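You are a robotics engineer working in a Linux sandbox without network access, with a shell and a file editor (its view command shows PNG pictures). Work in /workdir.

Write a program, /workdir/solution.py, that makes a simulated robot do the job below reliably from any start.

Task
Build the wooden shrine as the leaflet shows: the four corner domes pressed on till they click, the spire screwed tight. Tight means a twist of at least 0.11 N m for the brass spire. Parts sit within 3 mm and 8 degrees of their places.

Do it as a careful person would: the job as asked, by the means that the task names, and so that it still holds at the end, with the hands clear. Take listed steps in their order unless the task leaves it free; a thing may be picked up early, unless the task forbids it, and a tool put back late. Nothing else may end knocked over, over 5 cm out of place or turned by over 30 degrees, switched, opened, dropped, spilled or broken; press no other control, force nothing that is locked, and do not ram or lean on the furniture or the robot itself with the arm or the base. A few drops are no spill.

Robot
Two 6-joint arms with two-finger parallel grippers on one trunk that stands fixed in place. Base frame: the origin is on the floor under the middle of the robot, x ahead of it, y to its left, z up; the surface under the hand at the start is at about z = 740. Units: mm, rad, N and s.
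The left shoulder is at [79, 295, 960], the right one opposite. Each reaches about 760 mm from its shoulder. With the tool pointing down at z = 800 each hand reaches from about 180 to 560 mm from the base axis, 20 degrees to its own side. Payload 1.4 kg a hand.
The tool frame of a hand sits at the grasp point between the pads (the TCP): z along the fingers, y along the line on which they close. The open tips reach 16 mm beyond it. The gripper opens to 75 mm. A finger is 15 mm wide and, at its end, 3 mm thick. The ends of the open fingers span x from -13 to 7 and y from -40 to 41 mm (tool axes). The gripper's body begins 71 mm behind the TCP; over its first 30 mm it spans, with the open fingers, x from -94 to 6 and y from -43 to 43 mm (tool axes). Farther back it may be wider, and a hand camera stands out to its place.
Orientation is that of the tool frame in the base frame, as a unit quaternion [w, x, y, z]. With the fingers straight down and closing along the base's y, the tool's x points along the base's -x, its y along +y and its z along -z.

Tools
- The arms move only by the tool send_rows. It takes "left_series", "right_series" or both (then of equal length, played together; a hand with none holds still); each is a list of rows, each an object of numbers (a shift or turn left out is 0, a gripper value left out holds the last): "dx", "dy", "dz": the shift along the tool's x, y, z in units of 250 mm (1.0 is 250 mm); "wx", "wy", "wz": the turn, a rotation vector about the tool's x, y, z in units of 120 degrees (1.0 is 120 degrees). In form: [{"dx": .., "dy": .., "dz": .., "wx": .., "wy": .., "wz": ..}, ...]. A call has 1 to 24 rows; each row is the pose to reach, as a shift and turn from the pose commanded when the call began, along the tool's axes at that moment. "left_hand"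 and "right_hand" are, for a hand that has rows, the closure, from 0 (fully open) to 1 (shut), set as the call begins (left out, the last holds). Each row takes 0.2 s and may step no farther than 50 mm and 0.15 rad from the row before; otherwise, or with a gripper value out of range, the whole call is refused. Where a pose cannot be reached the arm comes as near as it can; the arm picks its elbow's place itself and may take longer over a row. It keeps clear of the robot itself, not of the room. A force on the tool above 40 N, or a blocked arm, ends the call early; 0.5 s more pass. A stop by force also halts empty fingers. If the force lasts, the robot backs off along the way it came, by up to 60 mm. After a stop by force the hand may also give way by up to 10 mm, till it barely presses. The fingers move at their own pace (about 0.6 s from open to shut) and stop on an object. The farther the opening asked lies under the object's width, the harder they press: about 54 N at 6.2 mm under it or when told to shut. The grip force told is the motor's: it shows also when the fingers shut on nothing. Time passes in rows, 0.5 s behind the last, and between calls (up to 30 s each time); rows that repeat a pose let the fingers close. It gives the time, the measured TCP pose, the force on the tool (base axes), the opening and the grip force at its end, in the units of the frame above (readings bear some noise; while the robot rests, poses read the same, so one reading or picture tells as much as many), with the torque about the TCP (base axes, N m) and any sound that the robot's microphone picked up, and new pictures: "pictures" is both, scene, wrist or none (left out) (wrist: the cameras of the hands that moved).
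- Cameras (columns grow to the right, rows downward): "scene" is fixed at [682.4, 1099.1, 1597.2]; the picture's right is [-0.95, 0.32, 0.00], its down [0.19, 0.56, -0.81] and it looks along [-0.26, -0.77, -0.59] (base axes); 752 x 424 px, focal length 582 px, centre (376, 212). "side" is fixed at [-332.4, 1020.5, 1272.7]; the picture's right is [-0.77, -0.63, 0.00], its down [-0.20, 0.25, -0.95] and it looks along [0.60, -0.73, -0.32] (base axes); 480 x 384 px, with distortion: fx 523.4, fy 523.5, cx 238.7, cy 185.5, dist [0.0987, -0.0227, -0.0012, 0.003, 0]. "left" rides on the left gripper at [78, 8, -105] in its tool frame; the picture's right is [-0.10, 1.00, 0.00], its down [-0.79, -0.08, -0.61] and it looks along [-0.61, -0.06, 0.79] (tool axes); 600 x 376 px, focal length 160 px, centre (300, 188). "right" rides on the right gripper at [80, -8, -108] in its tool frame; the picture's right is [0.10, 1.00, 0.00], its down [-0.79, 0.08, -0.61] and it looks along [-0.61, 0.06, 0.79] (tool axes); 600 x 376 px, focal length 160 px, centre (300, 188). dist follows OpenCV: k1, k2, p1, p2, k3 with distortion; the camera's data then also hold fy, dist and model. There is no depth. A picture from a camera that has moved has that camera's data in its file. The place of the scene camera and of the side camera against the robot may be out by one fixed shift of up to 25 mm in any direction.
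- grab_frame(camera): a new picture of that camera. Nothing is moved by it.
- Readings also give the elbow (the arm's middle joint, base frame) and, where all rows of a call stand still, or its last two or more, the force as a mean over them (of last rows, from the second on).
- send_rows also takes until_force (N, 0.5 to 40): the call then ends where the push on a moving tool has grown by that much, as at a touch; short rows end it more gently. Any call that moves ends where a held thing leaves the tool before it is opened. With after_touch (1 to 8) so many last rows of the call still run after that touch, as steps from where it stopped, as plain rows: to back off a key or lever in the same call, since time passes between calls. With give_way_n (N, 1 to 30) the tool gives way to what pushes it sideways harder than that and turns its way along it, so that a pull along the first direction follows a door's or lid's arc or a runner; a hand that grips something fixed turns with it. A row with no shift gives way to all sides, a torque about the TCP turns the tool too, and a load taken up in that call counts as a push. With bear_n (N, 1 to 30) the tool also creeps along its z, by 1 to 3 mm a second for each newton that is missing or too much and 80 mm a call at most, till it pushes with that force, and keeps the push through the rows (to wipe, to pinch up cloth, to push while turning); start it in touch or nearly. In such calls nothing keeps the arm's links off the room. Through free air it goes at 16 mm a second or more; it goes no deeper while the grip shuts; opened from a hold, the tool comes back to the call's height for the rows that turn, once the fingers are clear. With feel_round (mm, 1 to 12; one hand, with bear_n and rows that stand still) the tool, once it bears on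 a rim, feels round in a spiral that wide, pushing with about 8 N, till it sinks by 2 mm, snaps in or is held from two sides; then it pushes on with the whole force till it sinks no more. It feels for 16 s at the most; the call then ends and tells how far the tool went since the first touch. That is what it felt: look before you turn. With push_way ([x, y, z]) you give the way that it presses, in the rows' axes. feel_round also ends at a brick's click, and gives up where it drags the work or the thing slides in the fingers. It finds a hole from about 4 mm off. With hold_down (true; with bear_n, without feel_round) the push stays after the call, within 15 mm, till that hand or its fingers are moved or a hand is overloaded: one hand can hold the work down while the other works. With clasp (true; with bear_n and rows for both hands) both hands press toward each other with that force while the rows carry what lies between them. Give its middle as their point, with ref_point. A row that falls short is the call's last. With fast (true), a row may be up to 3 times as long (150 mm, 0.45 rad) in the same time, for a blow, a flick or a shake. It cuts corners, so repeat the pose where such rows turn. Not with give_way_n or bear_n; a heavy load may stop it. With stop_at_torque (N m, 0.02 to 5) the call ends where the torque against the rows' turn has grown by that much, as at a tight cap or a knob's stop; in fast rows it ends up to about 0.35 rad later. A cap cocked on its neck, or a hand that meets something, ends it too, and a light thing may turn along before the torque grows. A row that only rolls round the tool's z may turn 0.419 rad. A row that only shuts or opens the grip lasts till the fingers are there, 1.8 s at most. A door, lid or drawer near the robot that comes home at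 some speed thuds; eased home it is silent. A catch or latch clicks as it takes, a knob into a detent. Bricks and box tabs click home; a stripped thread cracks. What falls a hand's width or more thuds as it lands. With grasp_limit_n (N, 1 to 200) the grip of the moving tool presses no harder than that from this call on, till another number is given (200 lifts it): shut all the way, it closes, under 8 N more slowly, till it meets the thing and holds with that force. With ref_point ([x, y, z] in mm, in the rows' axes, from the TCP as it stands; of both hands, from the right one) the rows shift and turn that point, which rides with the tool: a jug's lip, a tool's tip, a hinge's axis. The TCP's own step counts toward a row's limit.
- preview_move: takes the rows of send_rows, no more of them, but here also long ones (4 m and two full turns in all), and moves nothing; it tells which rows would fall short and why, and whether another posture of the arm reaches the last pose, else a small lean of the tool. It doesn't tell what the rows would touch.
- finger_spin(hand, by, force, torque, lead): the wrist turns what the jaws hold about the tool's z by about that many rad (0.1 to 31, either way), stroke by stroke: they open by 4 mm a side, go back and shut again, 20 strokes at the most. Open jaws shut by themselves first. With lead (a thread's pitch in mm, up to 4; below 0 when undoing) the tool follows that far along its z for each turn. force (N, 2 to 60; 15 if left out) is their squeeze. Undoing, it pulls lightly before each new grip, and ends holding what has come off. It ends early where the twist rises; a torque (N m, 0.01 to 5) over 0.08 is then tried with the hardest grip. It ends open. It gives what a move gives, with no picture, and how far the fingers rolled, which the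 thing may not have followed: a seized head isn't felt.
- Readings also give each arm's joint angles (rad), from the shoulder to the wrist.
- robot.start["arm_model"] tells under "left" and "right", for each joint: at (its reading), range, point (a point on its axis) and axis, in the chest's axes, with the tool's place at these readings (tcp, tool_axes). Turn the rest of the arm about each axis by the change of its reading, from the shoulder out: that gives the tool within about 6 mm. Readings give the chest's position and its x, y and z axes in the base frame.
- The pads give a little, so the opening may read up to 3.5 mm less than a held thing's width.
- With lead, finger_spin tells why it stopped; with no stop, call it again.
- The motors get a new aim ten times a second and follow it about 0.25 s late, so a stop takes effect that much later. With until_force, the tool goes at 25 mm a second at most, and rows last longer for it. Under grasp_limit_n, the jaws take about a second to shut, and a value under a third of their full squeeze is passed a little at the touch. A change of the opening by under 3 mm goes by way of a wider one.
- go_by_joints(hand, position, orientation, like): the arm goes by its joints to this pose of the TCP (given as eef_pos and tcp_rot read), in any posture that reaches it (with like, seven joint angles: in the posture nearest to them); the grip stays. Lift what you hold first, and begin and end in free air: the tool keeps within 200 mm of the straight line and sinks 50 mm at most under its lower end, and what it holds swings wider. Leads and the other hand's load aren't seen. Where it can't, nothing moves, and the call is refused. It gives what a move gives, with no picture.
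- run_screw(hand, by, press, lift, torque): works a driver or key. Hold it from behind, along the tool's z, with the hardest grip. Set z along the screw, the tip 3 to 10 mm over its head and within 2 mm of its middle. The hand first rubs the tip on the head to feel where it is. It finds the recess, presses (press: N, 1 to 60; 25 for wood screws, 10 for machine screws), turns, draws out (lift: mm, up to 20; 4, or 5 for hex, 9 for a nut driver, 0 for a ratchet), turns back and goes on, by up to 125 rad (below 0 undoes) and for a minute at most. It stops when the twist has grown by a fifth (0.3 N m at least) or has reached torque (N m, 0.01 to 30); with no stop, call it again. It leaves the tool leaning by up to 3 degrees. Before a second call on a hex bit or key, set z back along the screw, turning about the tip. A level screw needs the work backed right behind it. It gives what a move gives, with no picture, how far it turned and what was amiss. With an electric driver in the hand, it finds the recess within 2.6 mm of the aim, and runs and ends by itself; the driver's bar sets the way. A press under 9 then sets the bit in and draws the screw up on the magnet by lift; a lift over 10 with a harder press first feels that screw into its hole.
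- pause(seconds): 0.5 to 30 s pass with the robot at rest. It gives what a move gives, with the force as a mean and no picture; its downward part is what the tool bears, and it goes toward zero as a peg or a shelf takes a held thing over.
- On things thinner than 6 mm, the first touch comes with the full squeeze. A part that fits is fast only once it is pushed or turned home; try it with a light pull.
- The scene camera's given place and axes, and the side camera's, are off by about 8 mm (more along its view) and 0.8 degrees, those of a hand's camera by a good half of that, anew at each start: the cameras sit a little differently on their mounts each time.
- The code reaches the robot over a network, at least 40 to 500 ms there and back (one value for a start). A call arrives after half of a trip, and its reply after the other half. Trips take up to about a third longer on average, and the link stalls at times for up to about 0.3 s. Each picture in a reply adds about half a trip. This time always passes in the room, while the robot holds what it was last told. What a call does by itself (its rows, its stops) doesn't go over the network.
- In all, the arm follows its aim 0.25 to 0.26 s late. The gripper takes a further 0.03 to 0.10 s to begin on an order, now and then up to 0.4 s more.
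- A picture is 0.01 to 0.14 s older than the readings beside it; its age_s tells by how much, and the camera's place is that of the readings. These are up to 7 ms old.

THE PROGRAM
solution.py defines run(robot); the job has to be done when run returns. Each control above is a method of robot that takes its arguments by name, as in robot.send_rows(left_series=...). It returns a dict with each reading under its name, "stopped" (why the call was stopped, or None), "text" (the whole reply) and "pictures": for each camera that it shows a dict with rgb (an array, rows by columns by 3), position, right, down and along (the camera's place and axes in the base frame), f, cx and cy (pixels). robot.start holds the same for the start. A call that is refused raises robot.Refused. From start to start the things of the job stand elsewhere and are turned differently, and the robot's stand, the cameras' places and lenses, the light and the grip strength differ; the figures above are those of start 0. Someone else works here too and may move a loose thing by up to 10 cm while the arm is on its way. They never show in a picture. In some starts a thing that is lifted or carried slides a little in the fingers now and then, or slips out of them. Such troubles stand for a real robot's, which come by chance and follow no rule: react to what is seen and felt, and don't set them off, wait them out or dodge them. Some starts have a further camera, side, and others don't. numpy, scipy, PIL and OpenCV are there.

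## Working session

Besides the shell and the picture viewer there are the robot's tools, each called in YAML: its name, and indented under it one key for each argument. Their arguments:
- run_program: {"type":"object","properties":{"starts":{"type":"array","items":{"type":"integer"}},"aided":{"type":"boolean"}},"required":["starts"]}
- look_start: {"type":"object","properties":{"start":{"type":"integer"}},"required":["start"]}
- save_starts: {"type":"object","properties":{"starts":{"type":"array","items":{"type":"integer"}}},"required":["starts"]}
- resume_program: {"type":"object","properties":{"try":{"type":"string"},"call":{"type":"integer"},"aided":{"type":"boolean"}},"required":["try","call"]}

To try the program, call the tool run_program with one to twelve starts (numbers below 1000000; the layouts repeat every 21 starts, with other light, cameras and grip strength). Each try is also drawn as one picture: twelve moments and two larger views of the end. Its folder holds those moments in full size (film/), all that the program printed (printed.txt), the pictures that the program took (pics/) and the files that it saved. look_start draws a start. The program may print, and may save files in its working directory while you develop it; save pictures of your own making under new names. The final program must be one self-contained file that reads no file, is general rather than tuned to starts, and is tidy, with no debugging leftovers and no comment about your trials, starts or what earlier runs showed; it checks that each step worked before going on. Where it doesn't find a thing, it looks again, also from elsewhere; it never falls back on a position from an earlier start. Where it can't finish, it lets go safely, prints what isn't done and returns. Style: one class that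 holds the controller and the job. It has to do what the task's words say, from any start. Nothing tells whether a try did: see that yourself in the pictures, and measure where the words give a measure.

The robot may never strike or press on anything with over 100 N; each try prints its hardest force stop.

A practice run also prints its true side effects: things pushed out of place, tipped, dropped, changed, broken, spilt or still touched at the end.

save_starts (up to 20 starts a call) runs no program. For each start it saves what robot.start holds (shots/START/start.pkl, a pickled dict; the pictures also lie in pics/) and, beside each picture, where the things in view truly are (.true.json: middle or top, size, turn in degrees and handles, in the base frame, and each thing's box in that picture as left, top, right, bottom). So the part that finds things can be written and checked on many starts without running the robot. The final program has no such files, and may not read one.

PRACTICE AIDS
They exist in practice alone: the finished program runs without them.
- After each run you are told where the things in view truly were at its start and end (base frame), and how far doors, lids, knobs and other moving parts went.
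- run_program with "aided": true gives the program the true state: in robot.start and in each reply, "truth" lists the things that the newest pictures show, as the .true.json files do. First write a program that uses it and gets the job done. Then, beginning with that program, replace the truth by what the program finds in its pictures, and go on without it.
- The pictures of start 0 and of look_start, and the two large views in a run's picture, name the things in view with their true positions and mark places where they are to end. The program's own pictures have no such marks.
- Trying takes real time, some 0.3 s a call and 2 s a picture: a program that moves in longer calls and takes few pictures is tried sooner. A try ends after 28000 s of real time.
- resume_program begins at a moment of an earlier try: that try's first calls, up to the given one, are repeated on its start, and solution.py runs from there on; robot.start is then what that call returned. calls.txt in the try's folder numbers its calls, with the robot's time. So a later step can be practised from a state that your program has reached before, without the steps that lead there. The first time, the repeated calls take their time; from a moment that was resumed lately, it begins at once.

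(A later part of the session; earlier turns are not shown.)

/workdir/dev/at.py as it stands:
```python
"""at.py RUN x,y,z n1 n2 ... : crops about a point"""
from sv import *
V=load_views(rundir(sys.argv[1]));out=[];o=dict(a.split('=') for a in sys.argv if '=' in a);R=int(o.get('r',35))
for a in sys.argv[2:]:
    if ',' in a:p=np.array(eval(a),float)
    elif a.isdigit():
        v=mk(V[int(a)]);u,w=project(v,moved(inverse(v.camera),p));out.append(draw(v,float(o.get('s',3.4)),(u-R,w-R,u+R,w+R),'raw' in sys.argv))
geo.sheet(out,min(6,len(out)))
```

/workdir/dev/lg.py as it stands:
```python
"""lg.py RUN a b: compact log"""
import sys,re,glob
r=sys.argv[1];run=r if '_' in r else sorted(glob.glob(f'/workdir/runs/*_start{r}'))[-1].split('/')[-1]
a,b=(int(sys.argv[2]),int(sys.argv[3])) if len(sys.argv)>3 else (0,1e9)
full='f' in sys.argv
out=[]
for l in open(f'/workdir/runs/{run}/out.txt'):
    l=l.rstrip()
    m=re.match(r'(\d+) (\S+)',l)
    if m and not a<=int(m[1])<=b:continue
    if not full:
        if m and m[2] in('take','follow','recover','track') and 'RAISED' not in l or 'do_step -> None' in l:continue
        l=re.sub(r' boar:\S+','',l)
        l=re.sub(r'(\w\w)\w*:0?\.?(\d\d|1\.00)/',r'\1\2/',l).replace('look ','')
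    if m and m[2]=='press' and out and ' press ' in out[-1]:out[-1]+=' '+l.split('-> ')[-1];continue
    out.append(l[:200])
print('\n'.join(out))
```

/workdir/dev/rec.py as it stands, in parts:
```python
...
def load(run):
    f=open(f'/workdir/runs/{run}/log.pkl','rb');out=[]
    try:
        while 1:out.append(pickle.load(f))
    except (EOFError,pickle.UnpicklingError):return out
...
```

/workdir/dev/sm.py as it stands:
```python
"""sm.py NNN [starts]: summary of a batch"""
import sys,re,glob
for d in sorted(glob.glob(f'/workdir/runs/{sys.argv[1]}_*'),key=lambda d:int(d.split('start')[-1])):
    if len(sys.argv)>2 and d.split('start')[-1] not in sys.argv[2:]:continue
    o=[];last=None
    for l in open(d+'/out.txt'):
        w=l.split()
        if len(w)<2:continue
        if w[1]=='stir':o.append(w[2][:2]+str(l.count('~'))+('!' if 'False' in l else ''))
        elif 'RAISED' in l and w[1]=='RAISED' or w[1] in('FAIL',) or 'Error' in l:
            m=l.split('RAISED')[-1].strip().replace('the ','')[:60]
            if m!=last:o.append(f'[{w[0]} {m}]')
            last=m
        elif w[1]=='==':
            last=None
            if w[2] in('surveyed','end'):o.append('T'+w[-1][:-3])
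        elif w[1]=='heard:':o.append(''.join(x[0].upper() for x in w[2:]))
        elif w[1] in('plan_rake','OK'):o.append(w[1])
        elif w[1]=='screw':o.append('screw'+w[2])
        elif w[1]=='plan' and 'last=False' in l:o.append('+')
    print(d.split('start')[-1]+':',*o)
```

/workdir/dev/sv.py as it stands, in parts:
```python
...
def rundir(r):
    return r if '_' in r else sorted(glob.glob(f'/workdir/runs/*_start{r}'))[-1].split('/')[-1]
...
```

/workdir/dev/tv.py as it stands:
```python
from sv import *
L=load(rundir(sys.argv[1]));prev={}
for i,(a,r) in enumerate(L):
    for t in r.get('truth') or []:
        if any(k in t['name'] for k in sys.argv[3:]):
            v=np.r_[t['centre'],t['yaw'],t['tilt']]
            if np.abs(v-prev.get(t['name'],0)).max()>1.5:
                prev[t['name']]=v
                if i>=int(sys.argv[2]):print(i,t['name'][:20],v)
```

```bash
cd /workdir/dev; python3 sm.py 032 101 99; python3 tv.py 101 280 pillar; python3 lg.py 101 285 520 | grep -v '^[0-9]* [lr] ' | cut -c1-200 | head -60
```

```text
99: T243 + + + T352 se1 ba0 ra1 ra1 + la0 la0 pi0 pi0 pi0 pi0 ro0 S do0 S do0 S do0 S do0 plan_rake plan_rake plan_rake plan_rake plan_rake plan_rake plan_rake [730 large tier does not sit right.] plan_rake plan_rake plan_rake plan_rake [780 780 FAIL out of time] T1224
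101: T288 T288 se0 ba0 ra1 ra0 la0 la4 T [291 stopped in row 10 (right hand): held thing left tool; comman] [292 pillar is not in fingers.] plan_rake [386 pillar is out of reach.] plan_rake [409 409 FAIL out of time] T879
280 shrine pillar [ 575. -327.  827.  -90.    0.]
280 shrine pillar [ 575. -379.  827.  -90.    0.]
280 shrine pillar [ 575. -431.  827.  -90.    0.]
280 shrine pillar [ 575. -483.  827.  -90.    0.]
281 shrine pillar [ 575. -327.  827.  -90.    0.]
281 shrine pillar [ 575. -379.  827.  -90.    0.]
281 shrine pillar [ 575. -431.  827.  -90.    0.]
281 shrine pillar [ 575. -483.  827.  -90.    0.]
282 shrine pillar [ 575. -327.  827.  -90.    0.]
282 shrine pillar [ 575. -379.  827.  -90.    0.]
282 shrine pillar [ 575. -431.  827.  -90.    0.]
282 shrine pillar [ 575. -483.  827.  -90.    0.]
283 shrine pillar [ 575. -327.  827.  -90.    0.]
283 shrine pillar [ 575. -379.  827.  -90.    0.]
283 shrine pillar [ 575. -431.  827.  -90.    0.]
283 shrine pillar [ 575. -483.  827.  -90.    0.]
284 shrine pillar [ 575. -327.  827.  -90.    0.]
284 shrine pillar [ 575. -379.  827.  -90.    0.]
284 shrine pillar [ 575. -431.  827.  -90.    0.]
284 shrine pillar [ 575. -483.  827.  -90.    0.]
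285 shrine pillar [ 575. -327.  827.  -90.    0.]
285 shrine pillar [ 575. -379.  827.  -90.    0.]
285 shrine pillar [ 575. -431.  827.  -90.    0.]
285 shrine pillar [ 575. -483.  827.  -90.    0.]
286 shrine pillar [ 575. -327.  827.  -90.    0.]
286 shrine pillar [ 575. -379.  827.  -90.    0.]
286 shrine pillar [ 575. -431.  827.  -90.    0.]
286 shrine pillar [ 575. -483.  827.  -90.    0.]
287 shrine pillar [ 575. -327.  827.  -90.    0.]
287 shrine pillar [ 575. -379.  827.  -90.    0.]
287 shrine pillar [ 575. -431.  827.  -90.    0.]
287 shrine pillar [ 575. -483.  827.  -90.    0.]
288 shrine pillar [ 575. -327.  828.  -90.    0.]
288 shrine pillar [ 575. -379.  827.  -90.    0.]
288 shrine pillar [ 575. -431.  827.  -90.    0.]
288 shrine pillar [ 575. -483.  827.  -90.    0.]
289 shrine pillar [ 573. -326.  848.  -90.    1.]
289 shrine pillar [ 575. -379.  827.  -90.    0.]
289 shrine pillar [ 575. -431.  827.  -90.    0.]
289 shrine pillar [ 575. -483.  827.  -90.    0.]
290 shrine pillar [ 573. -326.  848.  -90.    1.]
290 shrine pillar [ 575. -379.  827.  -90.    0.]
290 shrine pillar [ 575. -431.  827.  -90.    0.]
290 shrine pillar [ 575. -483.  827.  -90.    0.]
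291 shrine pillar [606. -91. 759. 154.  95.]
291 shrine pillar [ 575. -379.  827.  -90.    0.]
291 shrine pillar [ 575. -431.  827.  -90.    0.]
291 shrine pillar [ 575. -483.  827.  -90.    0.]
292 shrine pillar [606. -91. 759. 154.  95.]
292 shrine pillar [ 575. -379.  827.  -90.    0.]
292 shrine pillar [ 575. -431.  827.  -90.    0.]
292 shrine pillar [ 575. -483.  827.  -90.    0.]
293 shrine pillar [606. -91. 759. 154.  95.]
293 shrine pillar [ 575. -379.  827.  -90.    0.]
293 shrine pillar [ 575. -431.  827.  -90.    0.]
293 shrine pillar [ 575. -483.  827.  -90.    0.]
294 shrine pillar [606. -91. 759. 154.  95.]
294 shrine pillar [ 575. -379.  827.  -90.    0.]
294 shrine pillar [ 575. -431.  827.  -90.    0.]
294 shrine pillar [ 575. -483.  827.  -90.    0.]
295 shrine pillar [606. -91. 759. 154.  95.]
295 shrine pillar [ 575. -379.  827.  -90.    0.]
295 shrine pillar [ 575. -431.  827.  -90.    0.]
295 shrine pillar [ 575. -483.  827.  -90.    0.]
296 shrine pillar [606. -91. 759. 154.  95.]
296 shrine pillar [ 575. -379.  827.  -90.    0.]
296 shrine pillar [ 575. -431.  827.  -90.    0.]
296 shrine pillar [ 575. -483.  827.  -90.    0.]
297 shrine pillar [606. -91. 759. 154.  95.]
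297 shrine pillar [ 575. -379.  827.  -90.    0.]
297 shrine pillar [ 575. -431.  827.  -90.    0.]
297 shrine pillar [ 575. -483.  827.  -90.    0.]
298 shrine pillar [606. -91. 759. 154.  95.]
298 shrine pillar [ 575. -379.  827.  -90.    0.]
298 shrine pillar [ 575. -431.  827.  -90.    0.]
298 shrine pillar [ 575. -483.  827.  -90.    0.]
299 shrine pillar [606. -91. 759. 154.  95.]
299 shrine pillar [ 575. -379.  827.  -90.    0.]
299 shrine pillar [ 575. -431.  827.  -90.    0.]
299 shrine pillar [ 575. -483.  827.  -90.    0.]
300 shrine pillar [606. -91. 759. 154.  95.]
300 shrine pillar [ 575. -379.  827.  -90.    0.]
300 shrine pillar [ 575. -431.  827.  -90.    0.]
300 shrine pillar [ 575. -483.  827.  -90.    0.]
301 shrine pillar [606. -91. 759. 154.  95.]
301 shrine pillar [ 575. -379.  827.  -90.    0.]
301 shrine pillar [ 575. -431.  827.  -90.    0.]
301 shrine pillar [ 575. -483.  827.  -90.    0.]
302 shrine pillar [606. -91. 759. 154.  95.]
302 shrine pillar [ 575. -379.  827.  -90.    0.]
302 shrine pillar [ 575. -431.  827.  -90.    0.]
302 shrine pillar [ 575. -483.  827.  -90.    0.]
303 shrine pillar [606. -91. 759. 154.  95.]
303 shrine pillar [ 575. -379.  827.  -90.    0.]
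303 shrine pillar [ 575. -431.  827.  -90.    0.]
303 shrine pillar [ 575. -483.  827.  -90.    0.]
304 shrine pillar [606. -91. 759. 154.  95.]
304 shrine pillar [ 575. -379.  827.  -90.    0.]
304 shrine pillar [ 575. -431.  827.  -90.    0.]
304 shrine pillar [ 575. -483.  827.  -90.    0.]
305 shrine pillar [606. -91. 759. 154.  95.]
305 shrine pillar [ 575. -379.  827.  -90.    0.]
305 shrine pillar [ 575. -431.  827.  -90.    0.]
305 shrine pillar [ 575. -483.  827.  -90.    0.]
306 shrine pillar [606. -91. 759. 154.  95.]
306 shrine pillar [ 575. -379.  827.  -90.    0.]
306 shrine pillar [ 575. -431.  827.  -90.    0.]
306 shrine pillar [ 575. -483.  827.  -90.    0.]
307 shrine pillar [606. -91. 759. 154.  95.]
307 shrine pillar [ 575. -379.  827.  -90.    0.]
307 shrine pillar [ 575. -431.  827.  -90.    0.]
307 shrine pillar [ 575. -483.  827.  -90.    0.]
308 shrine pillar [606. -91. 759. 154.  95.]
308 shrine pillar [ 575. -379.  827.  -90.    0.]
308 shrine pillar [ 575. -431.  827.  -90.    0.]
308 shrine pillar [ 575. -483.  827.  -90.    0.]
309 shrine pillar [606. -91. 759. 154.  95.]
309 shrine pillar [ 575. -379.  827.  -90.    0.]
309 shrine pillar [ 575. -431.  827.  -90.    0.]
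309 shrine pillar [ 575. -483.  827.  -90.    0.]
310 shrine pillar [606. -91. 759. 154.  95.]
310 shrine pillar [ 575. -379.  827.  -90.    0.]
310 shrine pillar [ 575. -431.  827.  -90.    0.]
310 shrine pillar [ 575. -483.  827.  -90.    0.]
311 shrine pillar [606. -91. 759. 154.  95.]
311 shrine pillar [ 575. -379.  827.  -90.    0.]
311 shrine pillar [ 575. -431.  827.  -90.    0.]
311 shrine pillar [ 575. -483.  827.  -90.    0.]
312 shrine pillar [606. -91. 759. 154.  95.]
312 shrine pillar [ 575. -379.  827.  -90.    0.]
312 shrine pillar [ 575. -431.  827.  -90.    0.]
312 shrine pillar [ 575. -483.  827.  -90.    0.]
313 shrine pillar [606. -91. 759. 154.  95.]
313 shrine pillar [ 575. -379.  827.  -90.    0.]
313 shrine pillar [ 575. -431.  827.  -90.    0.]
313 shrine pillar [ 575. -483.  827.  -90.    0.]
314 shrine pillar [606. -91. 759. 154.  95.]
314 shrine pillar [ 575. -379.  827.  -90.    0.]
314 shrine pillar [ 575. -431.  827.  -90.    0.]
314 shrine pillar [ 575. -483.  827.  -90.    0.]
315 shrine pillar [606. -91. 759. 154.  95.]
315 shrine pillar [ 575. -379.  827.  -90.    0.]
315 shrine pillar [ 575. -431.  827.  -90.    0.]
315 shrine pillar [ 575. -483.  827.  -90.    0.]
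316 shrine pillar [606. -91. 759. 154.  95.]
316 shrine pillar [ 575. -379.  827.  -90.    0.]
316 shrine pillar [ 575. -431.  827.  -90.    0.]
316 shrine pillar [ 575. -483.  827.  -90.    0.]
317 shrine pillar [606. -91. 759. 154.  95.]
317 shrine pillar [ 575. -379.  827.  -90.    0.]
317 shrine pillar [ 575. -431.  827.  -90.    0.]
317 shrine pillar [ 575. -483.  827.  -90.    0.]
318 shrine pillar [606. -91. 759. 154.  95.]
318 shrine pillar [ 575. -379.  827.  -90.    0.]
318 shrine pillar [ 575. -431.  827.  -90.    0.]
318 shrine pillar [ 575. -483.  827.  -90.    0.]
319 shrine pillar [606. -91. 759. 154.  95.]
319 shrine pillar [ 575. -379.  827.  -90.    0.]
319 shrine pillar [ 575. -431.  827.  -90.    0.]
319 shrine pillar [ 575. -483.  827.  -90.    0.]
320 shrine pillar [606. -91. 759. 154.  95.]
320 shrine pillar [ 575. -379.  827.  -90.    0.]
320 shrine pillar [ 575. -431.  827.  -90.    0.]
320 shrine pillar [ 575. -483.  827.  -90.    0.]
321 shrine pillar [606. -91. 759. 154.  95.]
321 shrine pillar [ 575. -379.  827.  -90.    0.]
321 shrine pillar [ 575. -431.  827.  -90.    0.]
321 shrine pillar [ 575. -483.  827.  -90.    0.]
322 shrine pillar [606. -91. 759. 154.  95.]
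322 shrine pillar [ 575. -379.  827.  -90.    0.]
322 shrine pillar [ 575. -431.  827.  -90.    0.]
322 shrine pillar [ 575. -483.  827.  -90.    0.]
323 shrine pillar [606. -91. 759. 154.  95.]
323 shrine pillar [ 575. -379.  827.  -90.    0.]
323 shrine pillar [ 575. -431.  827.  -90.    0.]
323 shrine pillar [ 575. -483.  827.  -90.    0.]
324 shrine pillar [606. -91. 759. 154.  95.]
324 shrine pillar [ 575. -379.  827.  -90.    0.]
324 shrine pillar [ 575. -431.  827.  -90.    0.]
324 shrine pillar [ 575. -483.  827.  -90.    0.]
325 shrine pillar [606. -91. 759. 154.  95.]
325 shrine pillar [ 575. -379.  827.  -90.    0.]
325 shrine pillar [ 575. -431.  827.  -90.    0.]
325 shrine pillar [ 575. -483.  827.  -90.    0.]
326 shrine pillar [606. -91. 759. 154.  95.]
326 shrine pillar [ 575. -379.  827.  -90.    0.]
326 shrine pillar [ 575. -431.  827.  -90.    0.]
326 shrine pillar [ 575. -483.  827.  -90.    0.]
327 shrine pillar [606. -91. 759. 154.  95.]
327 shrine pillar [ 575. -379.  827.  -90.    0.]
327 shrine pillar [ 575. -431.  827.  -90.    0.]
327 shrine pillar [ 575. -483.  827.  -90.    0.]
328 shrine pillar [606. -91. 759. 154.  95.]
328 shrine pillar [ 575. -379.  827.  -90.    0.]
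328 shrine pillar [ 575. -431.  827.  -90.    0.]
328 shrine pillar [ 575. -483.  827.  -90.    0.]
329 shrine pillar [606. -91. 759. 154.  95.]
329 shrine pillar [ 575. -379.  827.  -90.    0.]
329 shrine pillar [ 575. -431.  827.  -90.    0.]
329 shrine pillar [ 575. -483.  827.  -90.    0.]
330 shrine pillar [606. -91. 759. 154.  95.]
330 shrine pillar [ 575. -379.  827.  -90.    0.]
330 shrine pillar [ 575. -431.  827.  -90.    0.]
330 shrine pillar [ 575. -483.  827.  -90.    0.]
331 shrine pillar [606. -91. 759. 154.  95.]
331 shrine pillar [ 575. -379.  827.  -90.    0.]
331 shrine pillar [ 575. -431.  827.  -90.    0.]
331 shrine pillar [ 575. -483.  827.  -90.    0.]
332 shrine pillar [606. -91. 759. 154.  95.]
332 shrine pillar [ 575. -379.  827.  -90.    0.]
332 shrine pillar [ 575. -431.  827.  -90.    0.]
332 shrine pillar [ 575. -483.  827.  -90.    0.]
333 shrine pillar [606. -91. 759. 154.  95.]
333 shrine pillar [ 575. -379.  827.  -90.    0.]
333 shrine pillar [ 575. -431.  827.  -90.    0.]
333 shrine pillar [ 575. -483.  827.  -90.    0.]
334 shrine pillar [606. -91. 759. 154.  95.]
334 shrine pillar [ 575. -379.  827.  -90.    0.]
334 shrine pillar [ 575. -431.  827.  -90.    0.]
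334 shrine pillar [ 575. -483.  827.  -90.    0.]
335 shrine pillar [606. -91. 759. 154.  95.]
335 shrine pillar [ 575. -379.  827.  -90.    0.]
335 shrine pillar [ 575. -431.  827.  -90.    0.]
335 shrine pillar [ 575. -483.  827.  -90.    0.]
336 shrine pillar [606. -91. 759. 154.  95.]
336 shrine pillar [ 575. -379.  827.  -90.    0.]
336 shrine pillar [ 575. -431.  827.  -90.    0.]
336 shrine pillar [ 575. -483.  827.  -90.    0.]
337 shrine pillar [606. -91. 759. 154.  95.]
337 shrine pillar [ 575. -379.  827.  -90.    0.]
337 shrine pillar [ 575. -431.  827.  -90.    0.]
337 shrine pillar [ 575. -483.  827.  -90.    0.]
338 shrine pillar [606. -91. 759. 154.  95.]
338 shrine pillar [ 575. -379.  827.  -90.    0.]
338 shrine pillar [ 575. -431.  827.  -90.    0.]
338 shrine pillar [ 575. -483.  827.  -90.    0.]
339 shrine pillar [606. -91. 759. 154.  95.]
339 shrine pillar [ 575. -379.  827.  -90.    0.]
339 shrine pillar [ 575. -431.  827.  -90.    0.]
339 shrine pillar [ 575. -483.  827.  -90.    0.]
340 shrine pillar [606. -91. 759. 154.  95.]
340 shrine pillar [ 575. -379.  827.  -90.    0.]
340 shrine pillar [ 575. -431.  827.  -90.    0.]
340 shrine pillar [ 575. -483.  827.  -90.    0.]
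341 shrine pillar [606. -91. 759. 154.  95.]
341 shrine pillar [ 575. -379.  827.  -90.    0.]
341 shrine pillar [ 575. -431.  827.  -90.    0.]
341 shrine pillar [ 575. -483.  827.  -90.    0.]
342 shrine pillar [606. -91. 759. 154.  95.]
342 shrine pillar [ 575. -379.  827.  -90.    0.]
342 shrine pillar [ 575. -431.  827.  -90.    0.]
342 shrine pillar [ 575. -483.  827.  -90.    0.]
343 shrine pillar [606. -91. 759. 154.  95.]
343 shrine pillar [ 575. -379.  827.  -90.    0.]
343 shrine pillar [ 575. -431.  827.  -90.    0.]
343 shrine pillar [ 575. -483.  827.  -90.    0.]
344 shrine pillar [606. -91. 759. 154.  95.]
344 shrine pillar [ 575. -379.  827.  -90.    0.]
344 shrine pillar [ 575. -431.  827.  -90.    0.]
344 shrine pillar [ 575. -483.  827.  -90.    0.]
345 shrine pillar [606. -91. 759. 154.  95.]
345 shrine pillar [ 575. -379.  827.  -90.    0.]
345 shrine pillar [ 575. -431.  827.  -90.    0.]
345 shrine pillar [ 575. -483.  827.  -90.    0.]
346 shrine pillar [606. -91. 759. 154.  95.]
346 shrine pillar [ 575. -379.  827.  -90.    0.]
346 shrine pillar [ 575. -431.  827.  -90.    0.]
346 shrine pillar [ 575. -483.  827.  -90.    0.]
347 shrine pillar [606. -91. 759. 154.  95.]
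347 shrine pillar [ 575. -379.  827.  -90.    0.]
347 shrine pillar [ 575. -431.  827.  -90.    0.]
347 shrine pillar [ 575. -483.  827.  -90.    0.]
348 shrine pillar [606. -91. 759. 154.  95.]
348 shrine pillar [ 575. -379.  827.  -90.    0.]
348 shrine pillar [ 575. -431.  827.  -90.    0.]
348 shrine pillar [ 575. -483.  827.  -90.    0.]
349 shrine pillar [606. -91. 759. 154.  95.]
349 shrine pillar [ 575. -379.  827.  -90.    0.]
349 shrine pillar [ 575. -431.  827.  -90.    0.]
349 shrine pillar [ 575. -483.  827.  -90.    0.]
350 shrine pillar [606. -91. 759. 154.  95.]
350 shrine pillar [ 575. -379.  827.  -90.    0.]
350 shrine pillar [ 575. -431.  827.  -90.    0.]
350 shrine pillar [ 575. -483.  827.  -90.    0.]
351 shrine pillar [606. -91. 759. 154.  95.]
351 shrine pillar [ 575. -379.  827.  -90.    0.]
351 shrine pillar [ 575. -431.  827.  -90.    0.]
351 shrine pillar [ 575. -483.  827.  -90.    0.]
352 shrine pillar [606. -91. 759. 154.  95.]
352 shrine pillar [ 575. -379.  827.  -90.    0.]
352 shrine pillar [ 575. -431.  827.  -90.    0.]
352 shrine pillar [ 575. -483.  827.  -90.    0.]
353 shrine pillar [606. -91. 759. 154.  95.]
353 shrine pillar [ 575. -379.  827.  -90.    0.]
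353 shrine pillar [ 575. -431.  827.  -90.    0.]
353 shrine pillar [ 575. -483.  827.  -90.    0.]
354 shrine pillar [606. -91. 759. 154.  95.]
354 shrine pillar [ 575. -379.  827.  -90.    0.]
354 shrine pillar [ 575. -431.  827.  -90.    0.]
354 shrine pillar [ 575. -483.  827.  -90.    0.]
355 shrine pillar [606. -91. 759. 154.  95.]
355 shrine pillar [ 575. -379.  827.  -90.    0.]
355 shrine pillar [ 575. -431.  827.  -90.    0.]
355 shrine pillar [ 575. -483.  827.  -90.    0.]
356 shrine pillar [606. -91. 759. 154.  95.]
356 shrine pillar [ 575. -379.  827.  -90.    0.]
356 shrine pillar [ 575. -431.  827.  -90.    0.]
356 shrine pillar [ 575. -483.  827.  -90.    0.]
357 shrine pillar [606. -91. 759. 154.  95.]
357 shrine pillar [ 575. -379.  827.  -90.    0.]
357 shrine pillar [ 575. -431.  827.  -90.    0.]
357 shrine pillar [ 575. -483.  827.  -90.    0.]
358 shrine pillar [606. -91. 759. 154.  95.]
358 shrine pillar [ 575. -379.  827.  -90.    0.]
358 shrine pillar [ 575. -431.  827.  -90.    0.]
358 shrine pillar [ 575. -483.  827.  -90.    0.]
359 shrine pillar [606. -91. 759. 154.  95.]
359 shrine pillar [ 575. -379.  827.  -90.    0.]
359 shrine pillar [ 575. -431.  827.  -90.    0.]
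359 shrine pillar [ 575. -483.  827.  -90.    0.]
360 shrine pillar [606. -91. 759. 154.  95.]
360 shrine pillar [ 575. -379.  827.  -90.    0.]
360 shrine pillar [ 575. -431.  827.  -90.    0.]
360 shrine pillar [ 575. -483.  827.  -90.    0.]
361 shrine pillar [606. -91. 759. 154.  95.]
361 shrine pillar [ 575. -379.  827.  -90.    0.]
361 shrine pillar [ 575. -431.  827.  -90.    0.]
361 shrine pillar [ 575. -483.  827.  -90.    0.]
362 shrine pillar [606. -91. 759. 154.  95.]
362 shrine pillar [ 575. -379.  827.  -90.    0.]
362 shrine pillar [ 575. -431.  827.  -90.    0.]
362 shrine pillar [ 575. -483.  827.  -90.    0.]
363 shrine pillar [606. -91. 759. 154.  95.]
363 shrine pillar [ 575. -379.  827.  -90.    0.]
363 shrine pillar [ 575. -431.  827.  -90.    0.]
363 shrine pillar [ 575. -483.  827.  -90.    0.]
364 shrine pillar [606. -91. 759. 154.  95.]
364 shrine pillar [ 575. -379.  827.  -90.    0.]
364 shrine pillar [ 575. -431.  827.  -90.    0.]
364 shrine pillar [ 575. -483.  827.  -90.    0.]
365 shrine pillar [606. -91. 759. 154.  95.]
365 shrine pillar [ 575. -379.  827.  -90.    0.]
365 shrine pillar [ 575. -431.  827.  -90.    0.]
365 shrine pillar [ 575. -483.  827.  -90.    0.]
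366 shrine pillar [606. -91. 759. 154.  95.]
366 shrine pillar [ 575. -379.  827.  -90.    0.]
366 shrine pillar [ 575. -431.  827.  -90.    0.]
366 shrine pillar [ 575. -483.  827.  -90.    0.]
367 shrine pillar [606. -91. 759. 154.  95.]
367 shrine pillar [ 575. -379.  827.  -90.    0.]
367 shrine pillar [ 575. -431.  827.  -90.    0.]
367 shrine pillar [ 575. -483.  827.  -90.    0.]
368 shrine pillar [606. -91. 759. 154.  95.]
368 shrine pillar [ 575. -379.  827.  -90.    0.]
368 shrine pillar [ 575. -431.  827.  -90.    0.]
368 shrine pillar [ 575. -483.  827.  -90.    0.]
369 shrine pillar [606. -91. 759. 154.  95.]
369 shrine pillar [ 575. -379.  827.  -90.    0.]
369 shrine pillar [ 575. -431.  827.  -90.    0.]
369 shrine pillar [ 575. -483.  827.  -90.    0.]
370 shrine pillar [606. -91. 759. 154.  95.]
370 shrine pillar [ 575. -379.  827.  -90.    0.]
370 shrine pillar [ 575. -431.  827.  -90.    0.]
370 shrine pillar [ 575. -483.  827.  -90.    0.]
371 shrine pillar [606. -91. 759. 154.  95.]
371 shrine pillar [ 575. -379.  827.  -90.    0.]
371 shrine pillar [ 575. -431.  827.  -90.    0.]
371 shrine pillar [ 575. -483.  827.  -90.    0.]
372 shrine pillar [606. -91. 759. 154.  95.]
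372 shrine pillar [ 575. -379.  827.  -90.    0.]
372 shrine pillar [ 575. -431.  827.  -90.    0.]
372 shrine pillar [ 575. -483.  827.  -90.    0.]
373 shrine pillar [606. -91. 759. 154.  95.]
373 shrine pillar [ 575. -379.  827.  -90.    0.]
373 shrine pillar [ 575. -431.  827.  -90.    0.]
373 shrine pillar [ 575. -483.  827.  -90.    0.]
374 shrine pillar [606. -91. 759. 154.  95.]
374 shrine pillar [ 575. -379.  827.  -90.    0.]
374 shrine pillar [ 575. -431.  827.  -90.    0.]
374 shrine pillar [ 575. -483.  827.  -90.    0.]
375 shrine pillar [606. -91. 759. 154.  95.]
375 shrine pillar [ 575. -379.  827.  -90.    0.]
375 shrine pillar [ 575. -431.  827.  -90.    0.]
375 shrine pillar [ 575. -483.  827.  -90.    0.]
376 shrine pillar [606. -91. 759. 154.  95.]
376 shrine pillar [ 575. -379.  827.  -90.    0.]
376 shrine pillar [ 575. -431.  827.  -90.    0.]
376 shrine pillar [ 575. -483.  827.  -90.    0.]
377 shrine pillar [606. -91. 759. 154.  95.]
377 shrine pillar [ 575. -379.  827.  -90.    0.]
377 shrine pillar [ 575. -431.  827.  -90.    0.]
377 shrine pillar [ 575. -483.  827.  -90.    0.]
378 shrine pillar [606. -91. 759. 154.  95.]
378 shrine pillar [ 575. -379.  827.  -90.    0.]
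378 shrine pillar [ 575. -431.  827.  -90.    0.]
378 shrine pillar [ 575. -483.  827.  -90.    0.]
379 shrine pillar [606. -91. 759. 154.  95.]
379 shrine pillar [ 575. -379.  827.  -90.    0.]
379 shrine pillar [ 575. -431.  827.  -90.    0.]
379 shrine pillar [ 575. -483.  827.  -90.    0.]
380 shrine pillar [606. -91. 759. 154.  95.]
380 shrine pillar [ 575. -379.  827.  -90.    0.]
380 shrine pillar [ 575. -431.  827.  -90.    0.]
380 shrine pillar [ 575. -483.  827.  -90.    0.]
381 shrine pillar [606. -91. 759. 154.  95.]
381 shrine pillar [ 575. -379.  827.  -90.    0.]
381 shrine pillar [ 575. -431.  827.  -90.    0.]
381 shrine pillar [ 575. -483.  827.  -90.    0.]
382 shrine pillar [606. -91. 759. 154.  95.]
382 shrine pillar [ 575. -379.  827.  -90.    0.]
382 shrine pillar [ 575. -431.  827.  -90.    0.]
382 shrine pillar [ 575. -483.  827.  -90.    0.]
383 shrine pillar [606. -91. 759. 154.  95.]
383 shrine pillar [ 575. -379.  827.  -90.    0.]
383 shrine pillar [ 575. -431.  827.  -90.    0.]
383 shrine pillar [ 575. -483.  827.  -90.    0.]
384 shrine pillar [606. -91. 759. 154.  95.]
384 shrine pillar [ 575. -379.  827.  -90.    0.]
384 shrine pillar [ 575. -431.  827.  -90.    0.]
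384 shrine pillar [ 575. -483.  827.  -90.    0.]
385 shrine pillar [606. -91. 759. 154.  95.]
385 shrine pillar [ 575. -379.  827.  -90.    0.]
385 shrine pillar [ 575. -431.  827.  -90.    0.]
385 shrine pillar [ 575. -483.  827.  -90.    0.]
386 shrine pillar [606. -91. 759. 154.  95.]
386 shrine pillar [ 575. -379.  827.  -90.    0.]
386 shrine pillar [ 575. -431.  827.  -90.    0.]
386 shrine pillar [ 575. -483.  827.  -90.    0.]
387 shrine pillar [606. -91. 759. 154.  95.]
387 shrine pillar [ 575. -379.  827.  -90.    0.]
387 shrine pillar [ 575. -431.  827.  -90.    0.]
387 shrine pillar [ 575. -483.  827.  -90.    0.]
388 shrine pillar [606. -91. 759. 154.  95.]
388 shrine pillar [ 575. -379.  827.  -90.    0.]
388 shrine pillar [ 575. -431.  827.  -90.    0.]
388 shrine pillar [ 575. -483.  827.  -90.    0.]
389 shrine pillar [606. -91. 759. 154.  95.]
389 shrine pillar [ 575. -379.  827.  -90.    0.]
389 shrine pillar [ 575. -431.  827.  -90.    0.]
389 shrine pillar [ 575. -483.  827.  -90.    0.]
390 shrine pillar [606. -91. 759. 154.  95.]
390 shrine pillar [ 575. -379.  827.  -90.    0.]
390 shrine pillar [ 575. -431.  827.  -90.    0.]
390 shrine pillar [ 575. -483.  827.  -90.    0.]
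391 shrine pillar [606. -91. 759. 154.  95.]
391 shrine pillar [ 575. -379.  827.  -90.    0.]
391 shrine pillar [ 575. -431.  827.  -90.    0.]
391 shrine pillar [ 575. -483.  827.  -90.    0.]
392 shrine pillar [606. -91. 759. 154.  95.]
392 shrine pillar [ 575. -379.  827.  -90.    0.]
392 shrine pillar [ 575. -431.  827.  -90.    0.]
392 shrine pillar [ 575. -483.  827.  -90.    0.]
393 shrine pillar [606. -91. 759. 154.  95.]
393 shrine pillar [ 575. -379.  827.  -90.    0.]
393 shrine pillar [ 575. -431.  827.  -90.    0.]
393 shrine pillar [ 575. -483.  827.  -90.    0.]
394 shrine pillar [606. -91. 759. 154.  95.]
394 shrine pillar [ 575. -379.  827.  -90.    0.]
394 shrine pillar [ 575. -431.  827.  -90.    0.]
394 shrine pillar [ 575. -483.  827.  -90.    0.]
395 shrine pillar [606. -91. 759. 154.  95.]
395 shrine pillar [ 575. -379.  827.  -90.    0.]
395 shrine pillar [ 575. -431.  827.  -90.    0.]
395 shrine pillar [ 575. -483.  827.  -90.    0.]
396 shrine pillar [606. -91. 759. 154.  95.]
396 shrine pillar [ 575. -379.  827.  -90.    0.]
396 shrine pillar [ 575. -431.  827.  -90.    0.]
396 shrine pillar [ 575. -483.  827.  -90.    0.]
397 shrine pillar [606. -91. 759. 154.  95.]
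397 shrine pillar [ 575. -379.  827.  -90.    0.]
397 shrine pillar [ 575. -431.  827.  -90.    0.]
397 shrine pillar [ 575. -483.  827.  -90.    0.]
398 shrine pillar [606. -91. 759. 154.  95.]
398 shrine pillar [ 575. -379.  827.  -90.    0.]
398 shrine pillar [ 575. -431.  827.  -90.    0.]
398 shrine pillar [ 575. -483.  827.  -90.    0.]
399 shrine pillar [606. -91. 759. 154.  95.]
399 shrine pillar [ 575. -379.  827.  -90.    0.]
399 shrine pillar [ 575. -431.  827.  -90.    0.]
399 shrine pillar [ 575. -483.  827.  -90.    0.]
400 shrine pillar [606. -91. 759. 154.  95.]
400 shrine pillar [ 575. -379.  827.  -90.    0.]
400 shrine pillar [ 575. -431.  827.  -90.    0.]
400 shrine pillar [ 575. -483.  827.  -90.    0.]
401 shrine pillar [606. -91. 759. 154.  95.]
401 shrine pillar [ 575. -379.  827.  -90.    0.]
401 shrine pillar [ 575. -431.  827.  -90.    0.]
401 shrine pillar [ 575. -483.  827.  -90.    0.]
402 shrine pillar [606. -91. 759. 154.  95.]
402 shrine pillar [ 575. -379.  827.  -90.    0.]
402 shrine pillar [ 575. -431.  827.  -90.    0.]
402 shrine pillar [ 575. -483.  827.  -90.    0.]
403 shrine pillar [606. -91. 759. 154.  95.]
403 shrine pillar [ 575. -379.  827.  -90.    0.]
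403 shrine pillar [ 575. -431.  827.  -90.    0.]
403 shrine pillar [ 575. -483.  827.  -90.    0.]
404 shrine pillar [606. -91. 759. 154.  95.]
404 shrine pillar [ 575. -379.  827.  -90.    0.]
404 shrine pillar [ 575. -431.  827.  -90.    0.]
404 shrine pillar [ 575. -483.  827.  -90.    0.]
405 shrine pillar [606. -91. 759. 154.  95.]
405 shrine pillar [ 575. -379.  827.  -90.    0.]
405 shrine pillar [ 575. -431.  827.  -90.    0.]
405 shrine pillar [ 575. -483.  827.  -90.    0.]
406 shrine pillar [606. -91. 759. 154.  95.]
406 shrine pillar [ 575. -379.  827.  -90.    0.]
406 shrine pillar [ 575. -431.  827.  -90.    0.]
406 shrine pillar [ 575. -483.  827.  -90.    0.]
407 shrine pillar [606. -91. 759. 154.  95.]
407 shrine pillar [ 575. -379.  827.  -90.    0.]
407 shrine pillar [ 575. -431.  827.  -90.    0.]
407 shrine pillar [ 575. -483.  827.  -90.    0.]
408 shrine pillar [606. -91. 759. 154.  95.]
408 shrine pillar [ 575. -379.  827.  -90.    0.]
408 shrine pillar [ 575. -431.  827.  -90.    0.]
408 shrine pillar [ 575. -483.  827.  -90.    0.]
409 shrine pillar [606. -91. 759. 154.  95.]
409 shrine pillar [ 575. -379.  827.  -90.    0.]
409 shrine pillar [ 575. -431.  827.  -90.    0.]
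409 shrine pillar [ 575. -483.  827.  -90.    0.]
291 heard: thud
291 RAISED stopped in row 10 (right hand): the held thing left the tool; the commanded pose is now the measured one.
292 RAISED the pillar is not in the fingers.
309 identify [v306 v309 v298] pillar [ 583.  -133.6  749. ] -> <0.38 479 [ 561.3 -182.9  759.9] y-130 t90.7>
312 r
314 r
347 identify [v322 v344 v347 v316] pillar [ 582.8 -142.2  749. ] -> <0.30 831 [619.7 -48.7 757.7] y-135 t89.0>
350 r
386 identify [v361 v383 v386 v364] pillar [ 582.9 -133.3  749. ] -> <0.55 683 [ 564.9 -169.2  766.5] y171 t95.5>
386 register pillar6 [ 564.9 -169.2  766.5] y171 t95.5 -> None
386 plan pillar6 -> None
386 plan_rake pillar6 -> None
386 RAISED the pillar is out of reach.
395 identify [v391 v388 v393] pillar [ 582.6 -142.6  749. ] -> <0.53 601 [ 565.3 -167.9  766.7] y170 t95.8>
395 register pillar6 [ 565.3 -167.9  766.7] y170 t95.8 -> None
395 plan pillar6 -> None
395 plan_rake pillar6 -> None
395 RAISED the pillar is out of reach.
405 identify [v401 v398 v403] pillar [ 582.8 -142.4  749. ] -> <0.38 624 [622.6 -41.4 751.7] y-179 t82.7>
407 r
409 r
409 FAIL out of time
409 == end cpu 150 clock 879.90
```

```bash
cd /workdir/dev; cat > tv.py <<'E'
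"""tv.py START fromcall name...: true pose changes"""
from sv import *
L=load(rundir(sys.argv[1]));seen=[];n=0
for i,(a,r) in enumerate(L):
    if i<int(sys.argv[2]):continue
    for t in r.get('truth') or []:
        if any(k in t['name'] for k in sys.argv[3:]):
            v=np.r_[t['centre'],t.get('turn',t.get('yaw',0)),t['tilt']]
            if not any(m==t['name'] and np.abs(v-w).max()<2.5 for m,w in seen):
                seen.append((t['name'],v));n+=1
                if n<40:print(i,t['name'].replace('shrine ',''),v.round())
E
python3 tv.py 101 290 pillar plinth | head; python3 at.py 101 590,-110,760 309 361 383 386 r=130 s=2 raw 2>&1 | tail -3
```

```text
290 plinth [ 479. -110.  766.  -90.    0.]
290 pillar [ 573. -326.  848.  -90.    1.]
290 pillar [ 575. -379.  827.  -90.    0.]
290 pillar [ 575. -431.  827.  -90.    0.]
290 pillar [ 575. -483.  827.  -90.    0.]
291 pillar [606. -91. 759. 154.  95.]
```

View /workdir/v/a.png

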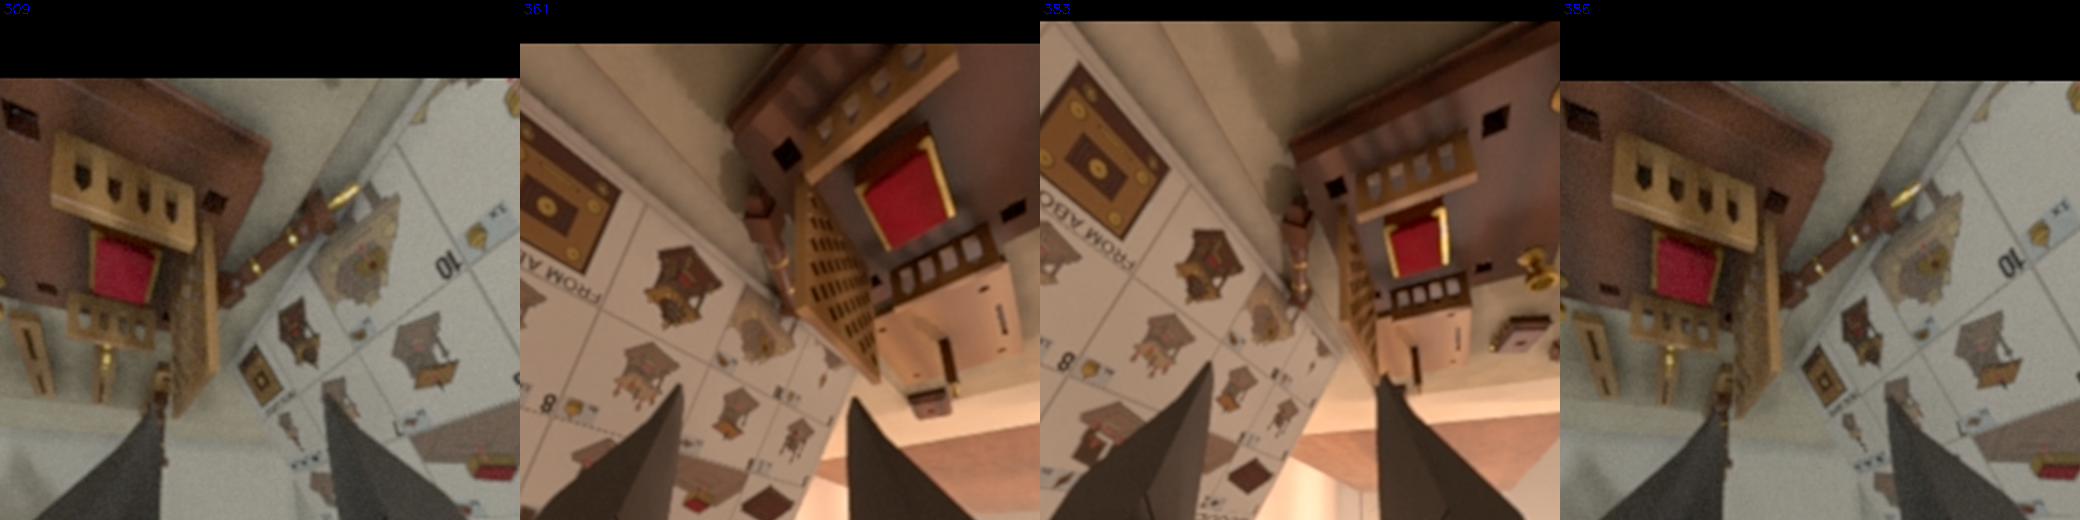

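```bash
cd /workdir/dev; python3 tv.py 99 600 'large' | head -20; grep -E 'plan_rake|register large' /workdir/runs/032_*start99/out.txt | cut -c1-210 | head -30
```

```text
600 large tower tier [774. 290. 750.  97.   0.]
622 large tower tier [771. 287. 750.  96.   0.]
638 large tower tier [768. 284. 750.  96.   0.]
655 large tower tier [716. 261. 750.  99.   0.]
674 large tower tier [713. 262. 750. 100.   0.]
687 large tower tier [719. 262. 750. 109.   0.]
690 large tower tier [715. 265. 750. 109.   0.]
704 large tower tier [717. 265. 750. 112.   0.]
707 large tower tier [713. 267. 750. 112.   0.]
723 large tower tier [711. 270. 750. 115.   0.]
736 large tower tier [713. 271. 750. 118.   0.]
739 large tower tier [709. 273. 750. 118.   0.]
752 large tower tier [707. 274. 750. 132.   0.]
57 register large tier15 [782.2 288.1 739.9] y7 t0.9 -> None
614 plan_rake large tier15 -> left [768.  282.7 768.7] y80 t120.0 F3 [781.4 287.5 758.1] [717.8 223.8 758.1] [717.7 223.8 740.1] y7 t0.1
632 register large tier15 [779.9 286.7 740. ] y6 t1.2 -> None
632 plan_rake large tier15 -> left [765.4 281.3 768.9] y80 t120.0 F3 [778.8 286.1 758.3] [715.2 222.4 758.3] [715.1 222.4 740.3] y7 t0.2
648 register large tier15 [777.5 283.6 739. ] y6 t1.3 -> None
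648 plan_rake large tier15 -> left [763.2 288.5 769.9] y-80 t125.0 F3 [775.6 283.6 758.2] [715.  248.6 758.2] [714.9 248.5 740.2] y6 t0.2
665 register large tier15 [723.6 259.2 740.5] y10 t0.4 -> None
665 plan_rake large tier15 -> left [672.4 226.6 762.7] y70 t125.0 F0 [685.5 229.3 751.1] [766.8 238.9 751.1] [744.  277.6 739.9] y79 t0.2
681 register large tier15 [723.7 260.9 738.7] y10 t1.0 -> None
681 plan_rake large tier15 -> left [670.4 226.3 762.7] y80 t125.0 F0 [682.9 231.2 751.1] [764.1 241.1 751.1] [741.2 279.8 739.9] y79 t0.2
697 register large tier15 [722.8 264.3 739.8] y19 t0.4 -> None
697 plan_rake large tier15 -> left [676.  224.  762.7] y80 t125.0 F0 [688.4 228.9 751.1] [767.3 250.8 751.1] [738.8 285.6 740. ] y87 t0.0
714 register large tier15 [722.9 266.8 738.7] y21 t1.0 -> None
714 plan_rake large tier15 -> left [676.1 224.8 762.6] y80 t125.0 F0 [688.6 229.8 751. ] [766.3 255.5 751. ] [736.2 288.9 740. ] y90 t0.0
730 register large tier15 [720.  270.2 739.5] y24 t1.0 -> None
730 plan_rake large tier15 -> left [675.8 226.4 762.8] y80 t125.0 F0 [688.3 231.3 751.2] [764.5 261.1 751.2] [732.7 292.9 740.1] y93 t0.1
746 register large tier15 [718.  273.1 739.5] y28 t0.6 -> None
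746 plan_rake large tier15 -> left [737.4 313.9 767.1] y-138 t130.0 F0 [744.8 313.  751. ] [677.1 289.3 751. ] [704.4 253.5 740. ] y86 t0.1
762 register large tier15 [716.3 273.5 739.4] y42 t0.1 -> None
762 plan_rake large tier15 -> left [685.2 222.4 763.2] y80 t125.0 F0 [697.6 227.3 751.5] [758.2 265.8 751.5] [723.6 294.3 740.1] y99 t0.6
778 register large tier15 [716.2 274.2 739.4] y42 t0.4 -> None
778 plan_rake large tier15 -> left [725.8 319.1 766.8] y-128 t130.0 F0 [733.2 319.5 750.7] [687.2 301.2 750.7] [708.6 261.4 740.3] y76 t0.8
```

```bash
cd /workdir/dev; python3 tv.py 104 600 'tier' | head -20; grep -E 'plan_rake' /workdir/runs/032_*start104/out.txt | cut -c1-210 | head -30; grep -n "FINGERTIPS\|^PAD\|^EYE\|^LINKS\|^LIMITS\|^FLANGE" src/a_geometry.py; grep -n -A8 "^def joint_room" src/a_geometry.py
```

```text
600 large tower tier [715. 269. 750. -84.   0.]
600 middle tower tier [360. 316. 759.  -2.   0.]
600 small tower tier [344. -29. 759. 152.   0.]
601 large tower tier [703. 265. 750. -80.   0.]
617 large tower tier [707. 266. 750. -74.   0.]
633 large tower tier [711. 267. 750. -68.   0.]
636 large tower tier [708. 268. 750. -68.   0.]
649 large tower tier [713. 269. 750. -62.   0.]
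652 large tower tier [709. 271. 750. -61.   0.]
665 large tower tier [692. 253. 750. -19.   0.]
666 large tower tier [691. 251. 750. -15.   0.]
682 large tower tier [689. 252. 766. -15.   1.]
685 large tower tier [383. 208. 777.  24.   1.]
687 large tower tier [381. 209. 761.  24.   1.]
688 large tower tier [384. 207. 766.  24.   0.]
703 large tower tier [ 491.   -9. 1010.   90.    1.]
707 large tower tier [492. -10. 993.  90.   1.]
709 large tower tier [495.  -8. 999.  91.   2.]
712 large tower tier [495.  -8. 982.  91.   2.]
716 large tower tier [494.  -9. 977.  91.   1.]
577 plan_rake large tier15 -> left [711.4 267.5 771.6] y-90 t135.0 F3 [720.6 260.5 758.1] [662.6 244.9 758.1] [662.6 244.9 740.1] y5 t0.0
595 plan_rake large tier15 -> left [711.5 268.8 772.5] y-90 t140.0 F3 [719.5 261.8 758.3] [667.5 231.8 758.3] [667.5 231.8 740.3] y6 t0.1
611 plan_rake large tier15 -> left [656.9 231.1 764.4] y76 t120.0 F0 [668.5 229.6 751.1] [757.8 248.3 751.1] [728.1 282.1 740.1] y89 t0.1
627 plan_rake large tier15 -> left [664.8 231.2 765.2] y-108 t125.0 F0 [674.4 226.7 751. ] [754.5 243.3 751. ] [728.4 280.  740.1] y84 t0.1
643 plan_rake large tier15 -> left [670.3 229.2 764.3] y-106 t120.0 F0 [681.1 224.7 751. ] [758.9 250.  751. ] [729.  283.6 740.1] y90 t0.1
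659 plan_rake large tier15 -> left [734.7 306.3 767.3] y-138 t130.0 F0 [742.1 305.4 751.2] [674.7 280.9 751.2] [702.3 245.4 740.1] y86 t0.1
210:LINKS = np.array([[0, 0, 0], [20, 0, 0], [0, 0, 264], [245, 0, 60], [0, 0, -74], [0, 0, 0]], float)
212:FLANGE = pose((-44, 0, -166.3)) @ DOWN
213:LIMITS = np.array([[-2.0, -1.0, -1.17, -3.106, -1.535, -2.059], [2.0, 2.059, 1.483, -0.035, 1.535, 2.059]])
216:PAD, EYE = np.array([1.0, 0, 10]), np.array([79, 0, -106])
234:FINGERTIPS = rect(16, 5, 3, 2)
260:def joint_room(angles):
261-    return np.minimum((angles - LIMITS[0]) * [1, 1, 0.6, 1, 1, 1], LIMITS[1] - angles).min(-1)
262-
263-
264-def gravity_torques(angles):
265-    frames = link_frames(angles)[:6]
266-    middles = np.array([moved(frame, middle) for frame, middle in zip(frames, LINK_MIDDLES)])
267-    return np.array([frame[:3, :3] @ AXES[i] @ np.cross(Z, LINK_WEIGHTS[i:] @ (middles[i:] - frame[:3, 3]))
268-                     for i, frame in enumerate(frames)]) / 1000
```

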